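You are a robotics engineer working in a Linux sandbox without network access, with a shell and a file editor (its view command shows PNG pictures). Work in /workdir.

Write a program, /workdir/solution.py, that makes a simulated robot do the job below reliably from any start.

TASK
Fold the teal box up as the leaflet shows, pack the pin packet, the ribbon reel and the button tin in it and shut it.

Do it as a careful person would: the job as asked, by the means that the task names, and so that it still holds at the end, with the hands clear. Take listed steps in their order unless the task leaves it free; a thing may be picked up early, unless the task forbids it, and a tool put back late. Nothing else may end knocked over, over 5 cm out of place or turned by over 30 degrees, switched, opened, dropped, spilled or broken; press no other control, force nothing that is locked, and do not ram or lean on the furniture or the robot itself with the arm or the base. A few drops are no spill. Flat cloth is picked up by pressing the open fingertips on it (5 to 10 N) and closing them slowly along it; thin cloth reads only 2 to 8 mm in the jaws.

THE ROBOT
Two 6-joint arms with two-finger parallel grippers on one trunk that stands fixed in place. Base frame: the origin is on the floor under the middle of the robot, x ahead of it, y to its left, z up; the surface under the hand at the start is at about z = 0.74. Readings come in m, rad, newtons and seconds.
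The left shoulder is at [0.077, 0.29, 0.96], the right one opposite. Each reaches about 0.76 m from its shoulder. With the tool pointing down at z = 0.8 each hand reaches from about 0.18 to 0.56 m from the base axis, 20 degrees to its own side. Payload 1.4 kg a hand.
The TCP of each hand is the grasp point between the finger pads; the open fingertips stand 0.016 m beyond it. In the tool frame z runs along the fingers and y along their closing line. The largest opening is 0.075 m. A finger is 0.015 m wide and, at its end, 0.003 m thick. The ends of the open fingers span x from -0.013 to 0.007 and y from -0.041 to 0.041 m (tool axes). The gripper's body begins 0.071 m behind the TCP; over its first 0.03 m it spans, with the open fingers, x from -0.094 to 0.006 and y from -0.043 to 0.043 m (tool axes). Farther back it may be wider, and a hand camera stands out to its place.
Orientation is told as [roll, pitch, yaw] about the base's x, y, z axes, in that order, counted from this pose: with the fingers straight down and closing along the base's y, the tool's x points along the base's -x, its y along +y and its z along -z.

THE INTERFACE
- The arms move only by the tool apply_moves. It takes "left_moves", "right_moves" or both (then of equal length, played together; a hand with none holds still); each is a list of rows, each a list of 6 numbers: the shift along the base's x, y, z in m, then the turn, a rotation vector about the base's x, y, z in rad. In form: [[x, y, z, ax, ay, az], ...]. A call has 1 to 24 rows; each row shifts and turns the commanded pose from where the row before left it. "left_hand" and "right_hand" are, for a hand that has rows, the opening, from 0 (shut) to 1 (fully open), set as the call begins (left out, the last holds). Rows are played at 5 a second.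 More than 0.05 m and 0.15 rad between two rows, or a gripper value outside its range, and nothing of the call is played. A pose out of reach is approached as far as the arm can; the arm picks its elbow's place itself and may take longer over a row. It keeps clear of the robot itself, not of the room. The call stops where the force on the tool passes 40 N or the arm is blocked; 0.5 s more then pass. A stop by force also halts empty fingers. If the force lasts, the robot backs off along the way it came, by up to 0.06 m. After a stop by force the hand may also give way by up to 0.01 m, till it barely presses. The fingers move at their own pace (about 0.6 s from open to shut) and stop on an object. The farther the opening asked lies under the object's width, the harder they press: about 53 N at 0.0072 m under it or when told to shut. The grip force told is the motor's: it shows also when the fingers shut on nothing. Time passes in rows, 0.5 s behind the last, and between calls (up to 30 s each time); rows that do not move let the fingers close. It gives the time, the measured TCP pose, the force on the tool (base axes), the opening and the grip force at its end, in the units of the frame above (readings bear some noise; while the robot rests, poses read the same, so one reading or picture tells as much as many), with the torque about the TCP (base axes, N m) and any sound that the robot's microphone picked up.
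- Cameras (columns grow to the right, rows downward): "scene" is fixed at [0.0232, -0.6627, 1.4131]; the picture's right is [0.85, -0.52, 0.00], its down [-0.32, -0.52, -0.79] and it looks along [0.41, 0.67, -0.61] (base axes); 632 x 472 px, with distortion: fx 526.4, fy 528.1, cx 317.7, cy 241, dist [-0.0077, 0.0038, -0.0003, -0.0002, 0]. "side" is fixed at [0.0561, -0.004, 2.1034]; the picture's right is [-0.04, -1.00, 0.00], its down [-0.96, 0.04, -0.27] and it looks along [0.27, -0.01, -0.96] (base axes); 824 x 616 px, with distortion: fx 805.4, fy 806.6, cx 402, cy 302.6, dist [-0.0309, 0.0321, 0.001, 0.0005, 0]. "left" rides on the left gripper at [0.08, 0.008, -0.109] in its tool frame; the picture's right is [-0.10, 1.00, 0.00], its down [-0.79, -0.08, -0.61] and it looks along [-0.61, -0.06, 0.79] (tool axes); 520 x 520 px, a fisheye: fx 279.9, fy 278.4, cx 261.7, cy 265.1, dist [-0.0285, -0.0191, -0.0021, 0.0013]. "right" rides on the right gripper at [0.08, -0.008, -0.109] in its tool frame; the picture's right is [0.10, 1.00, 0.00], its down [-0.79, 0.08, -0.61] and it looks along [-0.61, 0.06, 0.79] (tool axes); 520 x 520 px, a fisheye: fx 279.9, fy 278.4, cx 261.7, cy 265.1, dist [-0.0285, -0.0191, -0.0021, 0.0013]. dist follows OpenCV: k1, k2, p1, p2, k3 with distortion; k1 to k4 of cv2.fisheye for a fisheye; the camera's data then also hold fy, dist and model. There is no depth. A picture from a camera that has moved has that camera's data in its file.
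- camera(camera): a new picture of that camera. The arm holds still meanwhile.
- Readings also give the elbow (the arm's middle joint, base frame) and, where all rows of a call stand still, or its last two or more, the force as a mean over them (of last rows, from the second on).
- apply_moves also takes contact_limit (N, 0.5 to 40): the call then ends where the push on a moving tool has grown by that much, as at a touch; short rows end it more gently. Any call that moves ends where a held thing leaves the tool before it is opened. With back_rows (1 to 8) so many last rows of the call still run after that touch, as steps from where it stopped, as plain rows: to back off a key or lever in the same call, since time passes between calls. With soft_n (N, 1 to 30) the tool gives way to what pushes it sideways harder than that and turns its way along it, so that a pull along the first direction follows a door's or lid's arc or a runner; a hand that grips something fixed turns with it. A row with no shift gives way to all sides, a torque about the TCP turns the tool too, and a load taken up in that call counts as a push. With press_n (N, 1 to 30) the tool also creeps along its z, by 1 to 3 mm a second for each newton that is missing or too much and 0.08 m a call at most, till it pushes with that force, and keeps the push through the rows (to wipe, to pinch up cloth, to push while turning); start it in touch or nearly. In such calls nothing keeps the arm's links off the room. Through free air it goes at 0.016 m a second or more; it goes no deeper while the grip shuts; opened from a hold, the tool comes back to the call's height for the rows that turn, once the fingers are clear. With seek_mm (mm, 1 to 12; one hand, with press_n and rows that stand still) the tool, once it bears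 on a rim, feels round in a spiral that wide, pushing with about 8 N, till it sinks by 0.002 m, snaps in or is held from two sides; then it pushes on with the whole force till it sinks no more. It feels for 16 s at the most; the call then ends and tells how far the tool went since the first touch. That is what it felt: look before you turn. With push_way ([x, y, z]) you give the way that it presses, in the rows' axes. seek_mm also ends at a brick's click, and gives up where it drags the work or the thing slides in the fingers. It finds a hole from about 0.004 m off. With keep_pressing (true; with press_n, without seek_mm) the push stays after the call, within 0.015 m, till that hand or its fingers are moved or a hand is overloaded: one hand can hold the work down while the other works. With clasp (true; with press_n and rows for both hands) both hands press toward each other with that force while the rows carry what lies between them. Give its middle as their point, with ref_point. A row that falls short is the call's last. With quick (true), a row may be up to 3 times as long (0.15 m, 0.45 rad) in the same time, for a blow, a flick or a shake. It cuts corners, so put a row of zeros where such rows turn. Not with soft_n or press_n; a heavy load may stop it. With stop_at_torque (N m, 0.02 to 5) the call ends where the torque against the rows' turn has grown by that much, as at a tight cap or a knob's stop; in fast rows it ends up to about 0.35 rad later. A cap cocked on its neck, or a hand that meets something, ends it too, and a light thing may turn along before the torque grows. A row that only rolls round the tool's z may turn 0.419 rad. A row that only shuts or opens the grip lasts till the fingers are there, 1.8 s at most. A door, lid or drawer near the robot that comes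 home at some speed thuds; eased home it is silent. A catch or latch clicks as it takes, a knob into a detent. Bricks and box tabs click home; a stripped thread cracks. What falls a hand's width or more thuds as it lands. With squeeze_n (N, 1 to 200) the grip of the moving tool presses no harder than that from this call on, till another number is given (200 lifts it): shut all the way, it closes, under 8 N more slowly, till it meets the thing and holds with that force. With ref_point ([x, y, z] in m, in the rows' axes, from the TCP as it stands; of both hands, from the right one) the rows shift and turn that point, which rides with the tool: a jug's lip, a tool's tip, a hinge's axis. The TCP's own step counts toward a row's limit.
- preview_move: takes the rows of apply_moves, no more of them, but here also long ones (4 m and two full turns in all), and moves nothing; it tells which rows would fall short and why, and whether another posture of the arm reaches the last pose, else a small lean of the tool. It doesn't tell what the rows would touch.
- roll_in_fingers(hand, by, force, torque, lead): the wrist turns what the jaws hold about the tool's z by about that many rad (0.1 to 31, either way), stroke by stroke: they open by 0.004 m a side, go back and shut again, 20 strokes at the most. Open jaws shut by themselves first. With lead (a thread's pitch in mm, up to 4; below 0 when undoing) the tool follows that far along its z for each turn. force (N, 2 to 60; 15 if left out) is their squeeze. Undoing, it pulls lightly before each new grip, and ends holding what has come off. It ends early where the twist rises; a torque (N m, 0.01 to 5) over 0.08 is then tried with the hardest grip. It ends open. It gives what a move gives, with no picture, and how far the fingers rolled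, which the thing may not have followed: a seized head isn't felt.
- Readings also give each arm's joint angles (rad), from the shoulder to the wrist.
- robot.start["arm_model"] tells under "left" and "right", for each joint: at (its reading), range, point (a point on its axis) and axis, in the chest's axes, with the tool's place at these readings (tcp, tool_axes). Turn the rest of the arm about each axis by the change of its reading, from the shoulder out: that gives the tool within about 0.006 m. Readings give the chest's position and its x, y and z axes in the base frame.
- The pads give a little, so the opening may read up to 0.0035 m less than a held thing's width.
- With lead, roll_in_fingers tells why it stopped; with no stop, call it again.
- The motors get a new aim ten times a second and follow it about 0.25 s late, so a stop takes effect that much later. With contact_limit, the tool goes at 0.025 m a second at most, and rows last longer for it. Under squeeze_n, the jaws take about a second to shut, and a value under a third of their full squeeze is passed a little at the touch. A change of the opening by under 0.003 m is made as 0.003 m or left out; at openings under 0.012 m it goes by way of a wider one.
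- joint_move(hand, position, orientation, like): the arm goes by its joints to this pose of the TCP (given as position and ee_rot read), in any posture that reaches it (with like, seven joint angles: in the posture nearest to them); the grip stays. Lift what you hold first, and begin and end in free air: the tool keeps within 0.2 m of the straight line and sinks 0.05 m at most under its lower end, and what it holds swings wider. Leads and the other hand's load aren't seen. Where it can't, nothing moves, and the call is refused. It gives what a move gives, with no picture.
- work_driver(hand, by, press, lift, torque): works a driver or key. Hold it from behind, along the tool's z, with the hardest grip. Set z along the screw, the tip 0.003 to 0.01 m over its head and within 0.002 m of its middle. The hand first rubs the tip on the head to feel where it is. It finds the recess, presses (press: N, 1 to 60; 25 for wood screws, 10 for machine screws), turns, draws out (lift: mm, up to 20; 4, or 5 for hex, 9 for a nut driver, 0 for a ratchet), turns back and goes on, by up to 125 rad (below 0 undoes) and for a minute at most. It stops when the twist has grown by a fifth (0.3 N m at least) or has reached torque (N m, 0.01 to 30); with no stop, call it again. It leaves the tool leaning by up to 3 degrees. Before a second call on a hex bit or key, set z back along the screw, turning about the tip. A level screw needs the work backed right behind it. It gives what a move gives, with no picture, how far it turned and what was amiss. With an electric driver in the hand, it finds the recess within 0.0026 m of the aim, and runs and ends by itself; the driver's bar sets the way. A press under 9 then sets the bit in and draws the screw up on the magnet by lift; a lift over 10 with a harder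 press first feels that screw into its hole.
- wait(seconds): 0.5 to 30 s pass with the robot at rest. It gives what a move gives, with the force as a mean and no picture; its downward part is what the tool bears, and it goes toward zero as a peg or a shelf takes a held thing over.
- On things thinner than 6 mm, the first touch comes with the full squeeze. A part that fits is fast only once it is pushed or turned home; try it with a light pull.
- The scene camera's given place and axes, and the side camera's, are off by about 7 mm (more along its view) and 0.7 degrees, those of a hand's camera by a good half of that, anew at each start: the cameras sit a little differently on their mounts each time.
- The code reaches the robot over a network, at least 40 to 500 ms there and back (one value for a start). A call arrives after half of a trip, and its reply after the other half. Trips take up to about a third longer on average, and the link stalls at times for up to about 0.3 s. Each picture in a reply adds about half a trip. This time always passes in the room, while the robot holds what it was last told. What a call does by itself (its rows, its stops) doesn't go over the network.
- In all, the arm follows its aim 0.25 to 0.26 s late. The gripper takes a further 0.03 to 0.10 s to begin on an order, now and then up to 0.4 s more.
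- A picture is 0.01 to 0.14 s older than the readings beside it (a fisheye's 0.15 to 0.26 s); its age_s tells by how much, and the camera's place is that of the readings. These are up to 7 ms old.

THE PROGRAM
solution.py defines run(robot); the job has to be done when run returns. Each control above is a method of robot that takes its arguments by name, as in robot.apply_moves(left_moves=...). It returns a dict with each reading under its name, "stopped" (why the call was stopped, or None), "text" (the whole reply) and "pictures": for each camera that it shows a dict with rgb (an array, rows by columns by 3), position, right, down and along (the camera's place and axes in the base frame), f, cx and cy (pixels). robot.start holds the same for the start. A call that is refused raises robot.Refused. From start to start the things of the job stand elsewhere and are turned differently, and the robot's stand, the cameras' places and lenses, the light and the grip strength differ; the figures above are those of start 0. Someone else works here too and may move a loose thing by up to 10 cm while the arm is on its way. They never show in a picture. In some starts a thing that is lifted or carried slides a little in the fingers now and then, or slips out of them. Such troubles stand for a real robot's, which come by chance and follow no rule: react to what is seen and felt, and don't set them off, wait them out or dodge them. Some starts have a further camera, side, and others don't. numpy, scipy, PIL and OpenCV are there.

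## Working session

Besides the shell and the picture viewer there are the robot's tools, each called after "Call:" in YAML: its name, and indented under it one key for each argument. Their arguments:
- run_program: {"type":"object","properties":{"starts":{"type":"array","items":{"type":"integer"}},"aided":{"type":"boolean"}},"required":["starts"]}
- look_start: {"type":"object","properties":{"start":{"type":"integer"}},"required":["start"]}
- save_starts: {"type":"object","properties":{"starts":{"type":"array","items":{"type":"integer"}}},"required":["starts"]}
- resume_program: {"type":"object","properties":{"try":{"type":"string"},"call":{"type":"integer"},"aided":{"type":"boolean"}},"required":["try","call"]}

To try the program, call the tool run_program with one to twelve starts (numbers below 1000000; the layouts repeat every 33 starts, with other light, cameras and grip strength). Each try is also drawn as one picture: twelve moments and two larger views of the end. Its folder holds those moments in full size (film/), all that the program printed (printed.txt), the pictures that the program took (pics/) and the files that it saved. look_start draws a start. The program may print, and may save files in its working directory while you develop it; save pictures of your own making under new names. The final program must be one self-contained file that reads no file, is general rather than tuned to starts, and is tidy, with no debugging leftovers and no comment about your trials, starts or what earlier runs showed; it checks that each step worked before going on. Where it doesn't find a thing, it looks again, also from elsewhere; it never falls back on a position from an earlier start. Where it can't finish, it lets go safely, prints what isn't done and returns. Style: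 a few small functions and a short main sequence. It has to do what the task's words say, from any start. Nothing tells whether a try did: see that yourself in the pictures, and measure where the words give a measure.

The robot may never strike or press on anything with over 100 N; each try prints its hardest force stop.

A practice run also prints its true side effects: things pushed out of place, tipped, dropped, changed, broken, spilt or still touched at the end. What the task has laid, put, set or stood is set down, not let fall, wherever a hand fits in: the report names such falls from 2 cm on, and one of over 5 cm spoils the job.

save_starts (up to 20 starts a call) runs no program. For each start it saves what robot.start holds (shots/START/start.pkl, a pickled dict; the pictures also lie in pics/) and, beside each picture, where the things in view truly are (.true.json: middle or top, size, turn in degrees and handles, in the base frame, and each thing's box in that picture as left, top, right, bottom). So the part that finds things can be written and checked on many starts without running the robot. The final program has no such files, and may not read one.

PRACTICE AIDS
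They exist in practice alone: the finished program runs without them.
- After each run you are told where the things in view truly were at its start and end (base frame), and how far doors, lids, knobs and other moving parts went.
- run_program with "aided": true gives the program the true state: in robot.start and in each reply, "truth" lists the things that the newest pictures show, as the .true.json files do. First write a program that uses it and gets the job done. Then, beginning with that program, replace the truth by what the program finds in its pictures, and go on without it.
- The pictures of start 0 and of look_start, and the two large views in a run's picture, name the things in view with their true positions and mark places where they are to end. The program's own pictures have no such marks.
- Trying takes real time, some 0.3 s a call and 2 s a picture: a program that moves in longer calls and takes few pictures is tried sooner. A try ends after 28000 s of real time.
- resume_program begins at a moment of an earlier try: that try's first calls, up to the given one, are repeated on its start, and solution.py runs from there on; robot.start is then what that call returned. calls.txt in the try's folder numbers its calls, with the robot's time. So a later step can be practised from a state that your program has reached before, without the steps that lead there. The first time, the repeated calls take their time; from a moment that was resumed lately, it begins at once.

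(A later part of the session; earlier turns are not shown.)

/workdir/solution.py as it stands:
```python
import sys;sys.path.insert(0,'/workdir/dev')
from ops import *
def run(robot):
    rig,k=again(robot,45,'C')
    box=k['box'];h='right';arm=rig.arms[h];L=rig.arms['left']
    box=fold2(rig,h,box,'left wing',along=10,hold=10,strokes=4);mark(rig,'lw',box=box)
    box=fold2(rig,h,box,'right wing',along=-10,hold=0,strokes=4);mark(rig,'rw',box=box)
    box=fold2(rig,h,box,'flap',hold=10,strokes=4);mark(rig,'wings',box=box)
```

View /workdir/view/a.png

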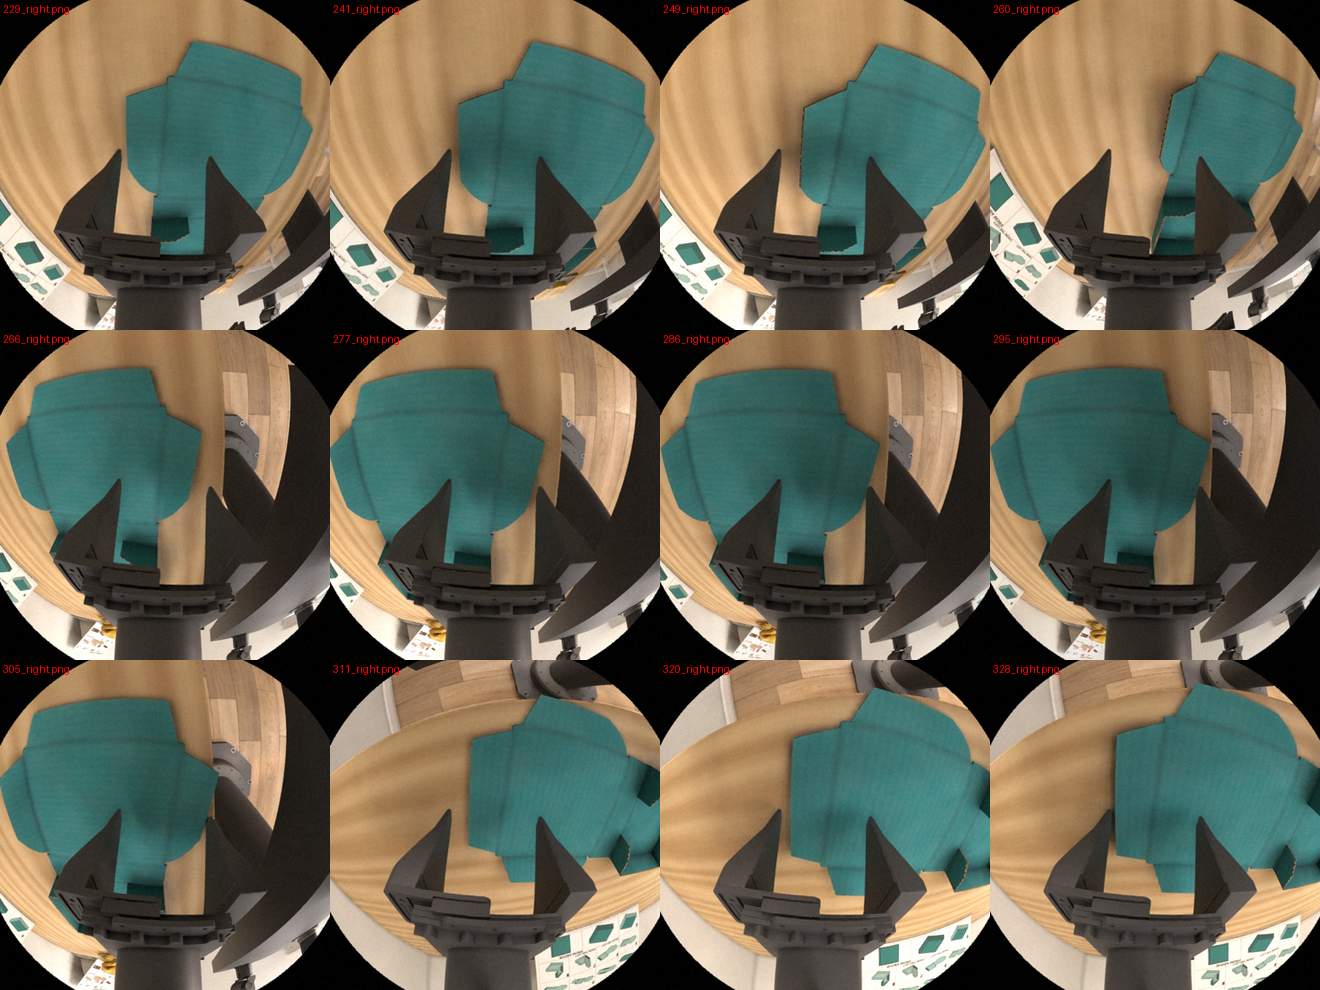

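```bash
cd /workdir; ls; wc -l src/*.py dev/*.py solution.py; cat src/a_base.py src/b_arm.py
```

```text
dev
old
pics
runs
shots
solution.py
src
start0
view
   65 src/a_base.py
  207 src/b_arm.py
   81 src/c_cam.py
  183 src/d_box.py
   23 dev/avg.py
   47 dev/avg2.py
   15 dev/cam.py
   28 dev/dry.py
   62 dev/fing.py
   70 dev/flatfit.py
   19 dev/fr.py
   31 dev/geo.py
   40 dev/kin.py
   17 dev/kp.py
   80 dev/lib.py
  213 dev/ops.py
   15 dev/plan.py
   16 dev/prev.py
   15 dev/prev2.py
   22 dev/reach.py
   14 dev/sheet.py
   11 dev/summ.py
   10 dev/t1.py
   20 dev/trays.py
    8 solution.py
 1312 total
import cv2
import numpy as np
from scipy.ndimage import map_coordinates
from scipy.optimize import least_squares
from scipy.spatial.transform import Rotation

# Lengths are in mm, hinge angles in degrees, joint angles in rad, poses are 4 x 4 matrices.
HANDS = ("left", "right")
TABLE = 740.0
X, Y, Z = np.eye(3)
DOWN = np.diag([-1.0, 1.0, -1.0])


class Trouble(Exception):
    """A step that could not be done."""


# ---------------------------------------------------------------- geometry

def turn(vector):
    return cv2.Rodrigues(np.asarray(vector, float))[0]


def turn_of(rotation):
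    return Rotation.from_matrix(rotation).as_rotvec()


def spin(axis, degrees):
    return turn(np.asarray(axis, float) * np.radians(degrees))


def pose(position=(0, 0, 0), rotation=np.eye(3)):
    out = np.eye(4)
    out[:3, :3], out[:3, 3] = rotation, position
    return out


def about(point, rotation):
    return pose(point - rotation @ point, rotation)


def inverse(frame):
    return pose(-frame[:3, :3].T @ frame[:3, 3], frame[:3, :3].T)


def carry(frame, points):
    return np.asarray(points, float) @ frame[:3, :3].T + frame[:3, 3]


def unit(vector):
    return np.asarray(vector, float) / np.maximum(np.linalg.norm(vector, axis=-1, keepdims=True), 1e-9)


def between(a, b, share):
    return pose(a[:3, 3] + share * (b[:3, 3] - a[:3, 3]),
                turn(share * turn_of(b[:3, :3] @ a[:3, :3].T)) @ a[:3, :3])


def step_between(a, b):
    return np.r_[b[:3, 3] - a[:3, 3], turn_of(b[:3, :3] @ a[:3, :3].T)]


def nudged(frame, step):
    return pose(frame[:3, 3] + step[:3], turn(step[3:]) @ frame[:3, :3])


# ---------------------------------------------------------------- arms

LIMITS = np.array([[-2.5, -1.536, 0.035, -1.536, -1.536, -2.059], [2.5, 2.059, 3.054, 1.536, 1.536, 2.059]])
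AXES = np.array([Z, Y, Y, Y, X, Z])
LINKS = np.array([(20, 0, 0), (0, 0, 264), (-60, 0, 245), (0, 0, 74), (0, 0, 0), (44, 0, 166.3)])
STIFFNESS = 1000 * np.array([80.0, 80, 80, 10, 10, 10])   # N mm / rad
FRICTION = np.array([7.0, 21, 16, 15, 16, 15]) / 1000     # rad that a joint trails its command
OPEN = 75.0
TIP = np.array([0, 0, 16.0])
# Balls (x, y, z, radius) round a hand, in its tool frame.
HAND_BALLS = np.array([(x, y, -78, 27) for x in (-18, -70) for y in (-38, 0, 38)] + [
    (-44, 0, -125, 40), (-44, 0, -170, 42), (35, 0, -118, 22), (80, 0, -118, 28), (-24, 0, -40, 30), (-8, 0, -12, 15)])


def pushing(tool, force, at=TIP, torque=(0, 0, 0)):
    """A stop of a route where the tool's point at pushes with a force."""
    return tool, np.r_[force, np.cross(tool[:3, :3] @ at, force) + torque]


def hand_at(point, along, closing, at=TIP):
    """The tool pose that has its point at there, with the fingers along one way and closing along another."""
    z = unit(along)
    y = unit(closing - z * (z @ closing))
    rotation = np.c_[np.cross(y, z), y, z]
    return pose(point - rotation @ at, rotation)


class Arm:
    """Kinematics of one arm, with what is known of its friction and of its reading's error."""

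    def __init__(self, name, start):
        self.name = name
        self.base = 1000 * np.array(start["chest position"]) + (60, 300 if name == "left" else -300, 0)
        self.error, self.mount = np.zeros(6), None
        self.read(start)
        self.begin_at(self.joints)

    def begin_at(self, joints):
        self.aim, self.sent, self.command = joints.copy(), joints.copy(), self.forward(joints)
        self.way, self.load, self.trail = np.zeros(6), np.zeros(6), np.array([FRICTION, -FRICTION])

    def read(self, reply):
        rotation = Rotation.from_euler("xyz", reply[self.name + "_ee_rot"]).as_matrix() @ DOWN
        self.joints = self.solve(pose(1000 * np.array(reply[self.name + "_position"]), rotation))[0]
        self.gap = 1000 * reply[self.name + "_finger_gap"]
        self.force = np.array(reply[self.name + "_wrist_force"])

    def chain(self, joints):
        """The point and the axis of each joint, and the tool's pose."""
        points, axes, rotation = [self.base], [], np.eye(3)
        for axis, link, angle in zip(AXES, LINKS, joints):
            axes.append(rotation @ axis)
            rotation = rotation @ turn(axis * angle)
            points.append(points[-1] + rotation @ link)
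        return np.array(points[:-1]), np.array(axes), pose(points[-1], rotation)

    def forward(self, joints):
        return self.chain(joints)[2]

    def solve(self, tool):
        """Joint angles for a tool pose, and how far (rad) they keep from their limits."""
        x, y, z = carry(tool, -LINKS[5]) - self.base
        swivel = np.arctan2(y, x)
        wrist = turn(-swivel * Z) @ tool[:3, :3]
        pitch = np.arctan2(wrist[0, 2], wrist[2, 2]) % (2 * np.pi)
        out, up = np.hypot(x, y) - LINKS[0, 0] - LINKS[3, 2] * np.sin(pitch), z - LINKS[3, 2] * np.cos(pitch)
        upper, fore = np.linalg.norm(LINKS[1:3], axis=1)
        stretch = (out ** 2 + up ** 2 - upper ** 2 - fore ** 2) / (2 * upper * fore)
        bend = np.arccos(np.clip(stretch, -1, 1))
        shoulder = np.arctan2(out, up) - np.arctan2(fore * np.sin(bend), upper + fore * np.cos(bend))
        elbow = bend - np.arctan2(LINKS[2, 0], LINKS[2, 2])
        joints = np.array([swivel, shoulder, elbow, pitch - shoulder - elbow,
                           -np.arcsin(np.clip(wrist[1, 2], -1, 1)), np.arctan2(wrist[1, 0], wrist[1, 1])])
        return joints, min((joints - LIMITS[0]).min(), (LIMITS[1] - joints).min(), 2 * (0.98 - stretch))

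    def balls(self, joints):
        points, _, tool = self.chain(joints)
        return np.r_[np.c_[carry(tool, HAND_BALLS[:, :3]), HAND_BALLS[:, 3]],
                     np.c_[np.linspace(points[2], points[3], 6), [42] * 6]]

    def room(self, stops):
        """How far (rad, or their like) a route keeps from the joints' ends and from the robot's stand."""
        least = np.inf
        for stop in stops:
            joints, room = self.solve(stop[0] if isinstance(stop, tuple) else stop)
            balls = self.balls(joints)
            x, y, z = (balls[:, :3] - self.base).T
            stand = np.linalg.norm(np.maximum([x - 115, np.abs(balls[:, 1]) - 435, z + 48], 0), axis=0)
            column = np.hypot(np.hypot(x, y), np.maximum(z - 80, 0)) - 65
            least = min(least, room, ((np.minimum(stand, column) - balls[:, 3]).min() - 8) / 150)
        return least

    def where(self):
        return self.forward(self.joints + self.error)

    def goal(self):
        return self.forward(self.aim + self.error)

    def row(self, target, load):
        """The row that brings the tool to a true pose, where it exerts load (force, torque about the TCP)."""
        true, room = self.solve(target)
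        if room < -0.02:
            raise Trouble(f"the {self.name} hand cannot reach {target[:3, 3].round()}")
        aim = true - self.error
        self.way = np.clip(self.way + (aim - self.aim) / 0.001, -1, 1)
        self.aim, self.load = aim, load
        points, axes, _ = self.chain(true)
        torque = np.cross(axes, target[:3, 3] - points) @ load[:3] + axes @ load[3:]
        lead = np.where(self.way > 0, self.trail[0], self.trail[1]) * np.abs(self.way)
        bend = torque / STIFFNESS
        bend /= max(1, np.linalg.norm(bend @ axes) / 0.25, np.linalg.norm(bend @ np.cross(axes, target[:3, 3] - points)) / 95)
        self.sent = np.clip(aim + lead + bend, LIMITS[0] + 0.01, LIMITS[1] - 0.01)
        command = self.forward(self.sent)
        step, self.command = step_between(self.command, command), command
        return step * [0.001, 0.001, 0.001, 1, 1, 1]

    def learn_friction(self, before):
        moved = self.joints - before
        for side, ran in enumerate([(moved > 0.004) & (self.way > 0.99), (moved < -0.004) & (self.way < -0.99)]):
            change = np.clip(self.sent - self.joints - self.trail[side], -0.008, 0.008)
            self.trail[side] += 0.4 * change * ran

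    def line(self, stops, speed=15.0):
        """Rows along straight lines through stops, each a pose or a (pose, load); speed is in mm a row."""
        here, load, path = self.goal(), self.load, []
        for stop in stops:
            target, push = stop if isinstance(stop, tuple) else (stop, np.zeros(6))
            step = step_between(here, target)
            count = 1 + int(max(np.linalg.norm(step[:3]), 150 * np.linalg.norm(step[3:]),
                                3 * np.linalg.norm((push - load)[:3])) / speed)
            path += [(between(here, target, k / count), load + (push - load) * k / count)
                     for k in range(1, count + 1)]
            here, load = target, push
        return path

    def swing(self, target):
        """Rows through free air that turn each joint evenly, and never sink under the lower end."""
        first, last = self.aim + self.error, self.solve(target)[0]
        floor = min(self.goal()[2, 3], target[2, 3])
        count = 2 + int(max(np.abs(last - first).max() / 0.13, np.linalg.norm((target - self.goal())[:3, 3]) / 40))
        tools = [self.forward(joints) for joints in np.linspace(first, last, count)[1:]]
        raised = [pose(max(0, floor - tool[2, 3]) * Z) @ tool for tool in tools]
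        return [(high if self.solve(high)[1] > 0 else tool, np.zeros(6)) for tool, high in zip(tools, raised)]


def clearance(these, those):
    return (np.linalg.norm(these[:, None, :3] - those[:, :3], axis=-1) - these[:, 3:] - those[:, 3]).min()


class Rig:
    """Both arms and the cameras."""

    def __init__(self, robot):
        self.robot = robot
        self.arms = {name: Arm(name, robot.start) for name in HANDS}
        self.heard = ""

    def take_in(self, reply):
        self.reply = reply
        for arm in self.arms.values():
            arm.read(reply)

    def play(self, paths, gaps=None, rest=0, free=False, **options):
        """Run lists of (pose, load), one a row, on one or both hands."""
        count = max(len(path) for path in paths.values())
        before = {name: self.arms[name].joints for name in paths}
        rows = []
        for index in range(count):
            steps = {name: self.arms[name].row(*path[min(index, len(path) - 1)]) for name, path in paths.items()}
            parts = 1 + int(max(max(np.linalg.norm(s[:3]) / 0.048, np.linalg.norm(s[3:]) / 0.145)
                                for s in steps.values()))
            rows += [{name: (step / parts).tolist() for name, step in steps.items()}] * parts
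        rows += [{name: [0.0] * 6 for name in paths}] * rest
        options.update({name + "_hand": gap / OPEN for name, gap in (gaps or {}).items()})
        for first in range(0, len(rows), 24):
            moves = {name + "_moves": [row[name] for row in rows[first:first + 24]] for name in paths}
            self.take_in(self.robot.apply_moves(**moves, **options))
            if self.reply["stopped"] or "out of reach" in self.reply["text"]:
                for name in paths:
                    self.arms[name].begin_at(self.arms[name].joints)
                raise Trouble("a move was cut short: " + str(self.reply["stopped"] or "out of reach"))
        if free:
            for name in paths:
                self.arms[name].learn_friction(before[name])

    def move(self, name, *stops, speed=15.0, gap=None, **options):
        self.play({name: self.arms[name].line(stops, speed)}, None if gap is None else {name: gap}, **options)

    def swing(self, name, target, gap=None):
        self.play({name: self.arms[name].swing(target)}, None if gap is None else {name: gap}, rest=1, free=True)

    def settle(self, name, target=None, within=1.0, tries=3):
        """Creep to a pose in free air till the readings agree with it."""
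        arm = self.arms[name]
        target = arm.goal() if target is None else target
        for _ in range(tries):
            off = step_between(arm.where(), target)
            if np.linalg.norm(off[:3]) < within and np.linalg.norm(off[3:]) < 0.02:
                return
            short, arm.aim = arm.sent - arm.joints, arm.joints.copy()
            for side, stuck in enumerate([short > arm.trail[0], short < arm.trail[1]]):
                arm.trail[side] += np.clip(short - arm.trail[side], -0.008, 0.008) * stuck
            self.move(name, target, speed=6, rest=1, free=True)

    def picture(self, camera):
        return self.robot.camera(camera=camera)["pictures"][camera]
```

```bash
cd /workdir; cat src/c_cam.py src/d_box.py dev/lib.py
```

```text
# ---------------------------------------------------------------- cameras

class View:
    """A picture with its lens and the pose of its camera (x right, y down, z along the view)."""

    def __init__(self, picture):
        self.lens, self.rgb = picture, np.asarray(picture["rgb"])
        axes = np.array([picture["right"], picture["down"], picture["along"]], float).T
        self.pose = pose(1000 * np.array(picture["position"]), turn(turn_of(axes)))
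        self.colour = cv2.GaussianBlur(self.rgb.astype(np.float32), (0, 0), 0.6)
        red, green, blue = np.moveaxis(self.colour, -1, 0)
        self.teal = (green + blue - 2 * red) / (red + green + blue + 30)

    def project(self, points, camera=None):
        lens, k = self.lens, self.lens["dist"]
        x, y, z = np.moveaxis(carry(inverse(self.pose if camera is None else camera), points), -1, 0)
        if lens["model"] == "fisheye":
            radius = np.maximum(np.hypot(x, y), 1e-9)
            angle = np.arctan2(radius, z)
            scale = angle * np.polyval([k[3], k[2], k[1], k[0], 1], np.minimum(angle ** 2, 2.5)) / radius
            u, v = x * scale, y * scale
        else:
            a, b = x / np.maximum(z, 1), y / np.maximum(z, 1)
            r2 = a * a + b * b
            scale = np.polyval([k[4], k[1], k[0], 1], np.minimum(r2, 1))
            u = a * scale + 2 * k[2] * a * b + k[3] * (r2 + 2 * a * a)
            v = b * scale + 2 * k[3] * a * b + k[2] * (r2 + 2 * b * b)
        return np.stack([lens["f"] * u + lens["cx"], lens["fy"] * v + lens["cy"]], -1)

    def across(self, points, tangents, camera=None):
        """Pixels of points on an edge, and the edge's normals in the picture."""
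        pixels = self.project(points, camera)
        along = unit(self.project(points + 0.5 * tangents, camera) - pixels)
        return pixels, np.c_[along[:, 1], -along[:, 0]]

    def sample(self, image, pixels):
        if image.ndim == 3:
            return np.stack([self.sample(image[..., k], pixels) for k in range(3)], -1)
        return map_coordinates(image, [pixels[..., 1], pixels[..., 0]], order=1)


def peaks(strength, offsets):
    """Place and height of the highest peak in each row."""
    best, rows = np.clip(strength.argmax(1), 1, strength.shape[1] - 2), np.arange(len(strength))
    a, b, c = (strength[rows, best + k] for k in (-1, 0, 1))
    shift = np.clip(0.5 * (a - c) / np.minimum(a - 2 * b + c, -1e-3), -1, 1)
    return offsets[best] + shift * (offsets[1] - offsets[0]), b


def finger_edges():
    """Points and tangents of the open fingers' outline as the hand's camera sees it, in the tool frame."""
    lines = [[(6, 40.3, 15), (6, 44.7, -10)], [(6, 46.4, -15), (6, 60.8, -50)], [(6, 37.9, 15.5), (6, 39.5, 15.5)],
             [(-6.5, 37.5, 14), (-18.7, 37.5, 0)], [(-18.7, 37.5, 0), (-34.8, 37.5, -25)]]
    points, tangents = [], []
    for a, b in np.concatenate([lines, np.array(lines) * [1, -1, 1]]):
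        count = 3 + int(np.linalg.norm(b - a) / 2.5)
        points += list(np.linspace(a, b, count))
        tangents += [unit(b - a)] * count
    return np.array(points), np.array(tangents)


def find_mount(view, name):
    """The pose of a hand's camera in its tool frame, from the open fingers in its picture."""
    s = 1 if name == "right" else -1
    axes = np.array([[0.0975 * s, 0.9952, 0], [-0.787, 0.0771 * s, -0.6121], [-0.6092, 0.0596 * s, 0.7908]]).T
    built, shift = pose([80, -8 * s, -109], turn(turn_of(axes))), np.zeros(6)
    points, tangents = finger_edges()
    for reach in (14, 10, 7, 5, 3, 2, 2):
        pixels, normals = view.across(points, tangents, nudged(built, shift))
        offsets = np.arange(-reach - 0.5, reach + 0.6, 0.5)
        colours = view.sample(view.colour, pixels[:, None] + normals[:, None] * offsets[:, None])
        change = colours[:, 2:] - colours[:, :-2]
        offset, height = peaks(np.linalg.norm(change - 0.7 * change.mean(-1, keepdims=True), axis=-1), offsets[1:-1])
        found, normals = pixels + normals * offset[:, None], normals * (height > 4)[:, None]
        fit = least_squares(lambda x: np.r_[((view.project(points, nudged(built, x)) - found) * normals).sum(1),
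                                            x[:3] / 4, x[3:] / 0.005],
                            shift, loss="soft_l1", f_scale=0.5, x_scale=[1, 1, 1, 0.01, 0.01, 0.01])
        shift = fit.x
    return nudged(built, shift), np.mean(np.minimum(np.abs(fit.fun[:-6]), 2) + (height <= 4))


# ---------------------------------------------------------------- the box

# The box's frame: the origin is under the middle of its bottom, y runs toward the lid, z up.
CARD = 2.7


def both_ways(half):
    return half + [(-x, y) for x, y in reversed(half)]


def blank_panels():
    """For each panel of the flat blank: its parent, a point of its crease, the way away from it, its outline."""
    panels = {
        "bottom": (None, (0, 0), (0, 1), both_ways([(81.5, -76.6), (81.5, 76.6)])),
        "front": ("bottom", (0, -76.6), (0, -1), both_ways([(82.6, -119.7), (82.6, -76.6)])),
        "rim": ("front", (0, -119.7), (0, -1), both_ways([(78.6, -126.4), (78.8, -119.7)])),
        "inner": ("rim", (0, -126.4), (0, -1), both_ways([(27, -166.3), (29, -169), (61, -169), (63, -166.3),
                                                          (75.7, -166.3), (78.6, -126.4)])),
        "back": ("bottom", (0, 76.6), (0, 1), both_ways([(81.5, 76.6), (81.5, 119.7)])),
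        "lid": ("back", (0, 119.7), (0, 1), both_ways([(77.1, 119.7), (77.1, 262.7)])),
        "flap": ("lid", (0, 262.7), (0, 1), both_ways([(72.7, 262.7), (60.5, 298.5)])),
    }
    for side, s in (("left", -1), ("right", 1)):
        for name, parent, (x, y), (dx, dy), outline in [
            ("side", "bottom", (81.5, 0), (1, 0), [(81.5, -73.2), (124.6, -73.2), (124.6, 73.2), (81.5, 73.2)]),
            ("front ear", side + " side", (103.5, -73.2), (0, -1),
             [(84.7, -73.2), (84.7, -127.3), (112, -127.3), (122.6, -107), (122.6, -73.2)]),
            ("back ear", side + " side", (103.5, 73.2), (0, 1),
             [(84.7, 73.2), (122.6, 73.2), (122.6, 104), (112.5, 124.5), (84.7, 124.5)]),
            ("wing", "lid", (77.1, 191.2), (1, 0),
             [(77.1, 126), (86.5, 130), (97, 140), (104, 150), (112, 166.5), (112, 244), (77.1, 257.5)]),
        ]:
            panels[f"{side} {name}"] = (parent, (s * x, y), (s * dx, dy), [(s * u, v) for u, v in outline[::s]])
    return panels


PANELS = blank_panels()
HINGES = list(PANELS)[1:]


def crease(name):
    """A panel's own frame in the flat blank: x along its crease, y away from it, z to its inner face."""
    _, point, away, _ = PANELS[name]
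    away = np.r_[away, 0.0]
    return pose(np.r_[point, CARD / 2], np.c_[np.cross(away, Z), away, Z])


CREASES = {name: crease(name) for name in PANELS}
OUTLINES = {name: carry(inverse(CREASES[name]), np.c_[panel[3], [CARD / 2] * len(panel[3])])[:, :2]
            for name, panel in PANELS.items()}


class Box:
    """Where the box is believed to be, and how far each crease is folded."""

    def __init__(self, place, angles=None):
        self.place = np.array(place, float)
        self.angles = dict(angles or dict.fromkeys(HINGES, 0.0))

    def frame(self):
        return pose([self.place[0], self.place[1], TABLE], spin(Z, self.place[2]))

    def bent(self, angles):
        return Box(self.place, {**self.angles, **angles})

    def panels(self):
        frames = {"bottom": self.frame() @ CREASES["bottom"]}
        for name in HINGES:
            parent = PANELS[name][0]
            frames[name] = (frames[parent] @ inverse(CREASES[parent]) @ CREASES[name]
                            @ pose(rotation=spin(X, self.angles[name])))
        return frames

    def hinge(self, name):
        """The frame that a panel has when its own crease is flat."""
        return self.bent({name: 0.0}).panels()[name]


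def inside(outline, points, margin=0.0):
    """Which points lie in the hull of an outline, widened by margin."""
    hull = cv2.convexHull(outline.astype(np.float32))[:, 0].astype(float)
    along = unit(np.roll(hull, -1, 0) - hull)
    out = np.c_[along[:, 1], -along[:, 0]]
    return (points @ out.T - (hull * out).sum(1)).max(-1) < margin


def first_hit(frames, eye, points):
    """How far along the ray from eye to each point (1 is at the point) the box is first met."""
    nearest = np.full(len(points), np.inf)
    for name, frame in frames.items():
        start, ends = carry(inverse(frame), eye), carry(inverse(frame), points)
        for face in (-CARD / 2, CARD / 2):
            share = (face - start[2]) / (ends[:, 2] - start[2] + 1e-9)
            hit = (share > 0) & inside(OUTLINES[name], start[:2] + share[:, None] * (ends - start)[:, :2])
            nearest = np.where(hit, np.minimum(nearest, share), nearest)
    return nearest


def rim_points(name, spacing=4.0):
    """Points round a panel's outline with the outward normals there, in its own frame."""
    outline, points, normals = OUTLINES[name], [], []
    for a, b in zip(outline, np.roll(outline, -1, 0)):
        length = np.linalg.norm(b - a)
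        if length > 6:
            along, count = (b - a) / length, int(length / spacing)
            points += [a + along * (1.5 + (length - 3) * (k + 0.5) / count) for k in range(count)]
            normals += [(along[1], -along[0])] * count
    return np.pad(points, ((0, 0), (0, 1))), np.pad(normals, ((0, 0), (0, 1)))


RIMS = {name: rim_points(name) for name in PANELS}


def box_edges(box, view, camera):
    """The box's visible edges: panel, place in it, pixel, outward normal, and whether no card lies behind."""
    frames, eye, parts = box.panels(), camera[:3, 3], []
    for index, (name, frame) in enumerate(frames.items()):
        points, out = RIMS[name]
        seen_from = carry(inverse(frame), eye)
        facing = np.where(((seen_from - points) * out).sum(1) > 0, -1, 1)
        local = points + np.outer(facing * np.sign(seen_from[2]) * CARD / 2, Z)
        world, along = carry(frame, local), np.cross(Z, out) @ frame[:3, :3].T
        aside = unit(np.cross(along, world - eye))
        aside *= np.sign((aside * (world - carry(frame, points - out))).sum(1))[:, None]
        parts.append((np.full(len(points), index), local, world, along, aside))
    panel, local, world, along, aside = (np.concatenate(column) for column in zip(*parts))
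    distance = np.linalg.norm(world - eye, axis=1)
    beyond = world + aside * (2.5 * distance / view.lens["f"])[:, None]
    behind = np.minimum(first_hit(frames, eye, beyond), first_hit(frames, eye, (world + beyond) / 2))
    pixels, normals = view.across(world, along, camera)
    normals *= np.sign(((view.project(beyond, camera) - pixels) * normals).sum(1))[:, None]
    keep = ((behind - 1) * distance > 6) & ((first_hit(frames, eye, world - 0.3 * aside) - 1) * distance > -6)
    keep &= (pixels > 3).all(1) & (pixels < np.array(view.rgb.shape[1::-1]) - 4).all(1)
    return panel[keep], local[keep], pixels[keep], normals[keep], np.isinf(behind[keep])


def match_outline(box, view, camera, reach):
    """Pair points of the box's outline with the nearest edge between card and table in the picture."""
    panel, local, pixels, normals, clear = box_edges(box, view, camera)
    panel, local, pixels, normals = panel[clear], local[clear], pixels[clear], normals[clear]
    offsets = np.arange(-reach - 3, reach + 3.1, 0.5)
    line = pixels[:, None] + normals[:, None] * offsets[:, None]
    teal, red = view.sample(view.teal, line), view.sample(view.colour[..., 0], line)
    rise = red[:, 7:-5] - red[:, 5:-7]
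    border = (teal[:, :-12] > 0.12) & (teal[:, 12:] < -0.08)
    offset, height = peaks(rise * border, offsets[6:-6])
    good = height > 3
    return panel[good], local[good], (pixels + normals * offset[:, None])[good], normals[good]


def fit_box(box, view, camera_at, camera_spread, place_spread, hinge_spread, reaches=(20, 12, 7, 4, 3, 2)):
    """Fit the camera's error, the box's place and some of its hinges to a picture; spreads are the priors."""
    spread = np.r_[camera_spread, place_spread, list(hinge_spread.values())]
    count = len(camera_spread)

    def state(x):
        x = x * spread
        angles = {name: box.angles[name] + change for name, change in zip(hinge_spread, x[count + 3:])}
        return Box(box.place + x[count:count + 3], {**box.angles, **angles}), camera_at(x[:count])

    def misses(x):
        trial, camera = state(x)
        frames = np.array(list(trial.panels().values()))[panel]
        world = np.einsum("kij,kj->ki", frames[:, :3, :3], local) + frames[:, :3, 3]
        return ((view.project(world, camera) - found) * normals).sum(1)

    x, miss = np.zeros(len(spread)), np.zeros(0)
    for reach in reaches:
        trial, camera = state(x)
        panel, local, found, normals = match_outline(trial, view, camera, reach)
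        miss = misses(x)
        slope = np.array([(misses(x + 1e-3 * e) - miss) / 1e-3 for e in np.eye(len(x))]).T
        step = np.zeros(len(x))
        for scale in reach * np.array([0.6, 0.4, 0.3, 0.2, 0.15, 0.15]):
            weight = 1 / (1 + ((miss + slope @ step) / scale) ** 2) ** 2 / max(0.8, scale) ** 2
            normal = slope.T @ (weight[:, None] * slope) + np.eye(len(x))
            step = -np.linalg.solve(normal, slope.T @ (weight * miss) + x)
        x = x + step
        miss = miss + slope @ step
    doubt = np.sqrt(np.diag(np.linalg.inv(normal))) * spread
    return state(x)[0], x[:count] * spread[:count], int((np.abs(miss) < 0.7).sum()), doubt

import glob,os
exec(compile(''.join(open(f).read() for f in sorted(glob.glob('/workdir/src/[a-x]_*.py'))),'lib','exec'))
import json,pickle
np.set_printoptions(precision=1,suppress=True,linewidth=220)
POSE={s:np.array([1000*p[0],1000*p[1],np.degrees(p[2])]) for s,p in pickle.load(open('/workdir/dev/pose.pkl','rb')).items()}
def load(f):
    c=json.load(open(f.replace('.png','.json')));c['rgb']=cv2.imread(f)[...,::-1];return c
def start(s): return pickle.load(open(f'/workdir/shots/{s}/start.pkl','rb'))
def overlay(box,view,camera,k=2):
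    im=cv2.resize(view.rgb[...,::-1],None,fx=k,fy=k,interpolation=cv2.INTER_CUBIC)
    _,_,px,n,cl=box_edges(box,view,camera)
    for p,c in zip(px,cl): cv2.circle(im,tuple(int(round((v+.5)*k-.5)) for v in p),1,(0,0,255) if c else (0,255,255),-1)
    return im
NAMES={'inner wall':'inner','wall top':'rim','front wall':'front','back wall':'back','left lid wing':'left wing','right lid wing':'right wing','lid flap':'flap'}
def truth(reply):
    T=reply.get('truth') or []
    T=T['things'] if isinstance(T,dict) else T
    a={};pl=None;oth={}
    for t in T:
        n=t['name']
        if n=='teal box': pl=np.array([1000*t['centre'][0],1000*t['centre'][1],t['yaw'],1000*t['centre'][2],t['tilt']])
        elif 'now' in t: n=n[9:];a[NAMES.get(n,n)]=t['now'];oth[NAMES.get(n,n)]=t
        else: oth[n]=t
    return pl,a,oth
SH={'front':'F','rim':'Rim','inner':'In','back':'B','lid':'Lid','flap':'Fl','left side':'LS','right side':'RS','left front ear':'LF','right front ear':'RF','left back ear':'LB','right back ear':'RB','left wing':'LW','right wing':'RW'}
def fmt(a): return ' '.join(f'{SH[n]}{a[n]:.0f}' for n in HINGES if n in a and abs(a[n])>1.5)
def tell(rig,tag,h=None,F=None):
    pl,a,_=truth(rig.reply);s=f'{tag}: t{rig.reply["t"]:.0f} {pl} {fmt(a)}'
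    if h:
        arm=rig.arms[h];F=np.eye(4) if F is None else F
        s+=f' | tip {carry(inverse(F)@arm.where(),[0,0,16])} f {F[:3,:3].T@arm.force} gap {arm.gap:.1f}'
    print(s)
def hand(F,point,z,y,at=(0,0,16)):
    z=unit(z);y=unit(np.asarray(y,float)-z*(z@y));R=np.c_[np.cross(y,z),y,z]
    return F@pose(np.asarray(point,float)-R@at,R)
def calib(rig,h,box,hinges={}):
    arm=rig.arms[h];v=View(rig.picture(h));q=arm.joints+arm.error
    b,x,n,d=fit_box(box,v,lambda x:arm.forward(q+x)@arm.mount,[0.04]*6 if not arm.error.any() else [0.008]*6,[0.01]*3,hinges)
    w=arm.where();arm.error=arm.error+x;print('calib',h,n,1000*arm.error,carry(arm.where(),[0,0,16])-carry(w,[0,0,16]))
    return b
def save(rig,name='state.pkl',**k):
    pickle.dump((rig.arms,k),open(name,'wb'))
def tbox(rig,box,guess={},place=None):
    pl,a,_=truth(rig.reply);return Box(pl[:3] if pl is not None else box.place if place is None else place,{**box.angles,**guess,**a})
RIGS=[]
def look(rig,h): rig.picture(h)
def best(arm,f):
    "flip with the easier wrist"
    c=[]
    for sg in (1,-1):
        q,m=arm.solve(f(sg),np.r_[arm.joints[:3],0,0,0] if 0 else arm.joints);c.append((m>1,abs(q[5]),sg))
    return min(c)[2]
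def pinch(P,p,psi,sg):
    a=np.array([np.sin(np.radians(psi)),np.cos(np.radians(psi)),0])
    return hand(P,[p[0],p[1],0],-a,Z*sg)
import re
class Spy:
    "numbers the calls, prints odd replies"
    def __init__(s,robot,n=0): s.r=robot;s.n=n;s.start=robot.start;s.Refused=robot.Refused;s.seen=set()
    def __getattr__(s,k):
        f=getattr(s.r,k)
        def g(**a):
            out=f(**a);s.n+=1;s.last=out
            for l in out['text'].split('\n'):
                if not re.match(r'(t|left_[\w ]+|right_[\w ]+|chest \w+|truth|taken): ',l) and k!='camera':
                    key=re.sub(r'[-\d.]+','',l)
                    if 'joints allow' in l: continue
                    if key not in s.seen or 'short' in l or 'measured' in l: print(f'[{s.n}]',l[:330])
                    s.seen.add(key)
            return out
        return g
def mark(rig,tag,**k):
    n=rig.robot.n;d={a:b for a,b in rig.__dict__.items() if a not in('robot','reply')}
    pickle.dump((d,k,n),open(f'{tag}.pkl','wb'));print(f'mark {tag}: call {n}')
def again(robot,run,tag):
    d,k,n=pickle.load(open(sorted(glob.glob(f'/workdir/runs/{run:03d}_*/{tag}.pkl'))[0],'rb'))
    rig=Rig.__new__(Rig);rig.__dict__.update(d);rig.robot=Spy(robot,n);RIGS.append(rig);return rig,k

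def zof(rig,n):
    t=truth(rig.reply)[2].get(n);return None if t is None else round(1000*t['centre'][2]-741.5,1)
```

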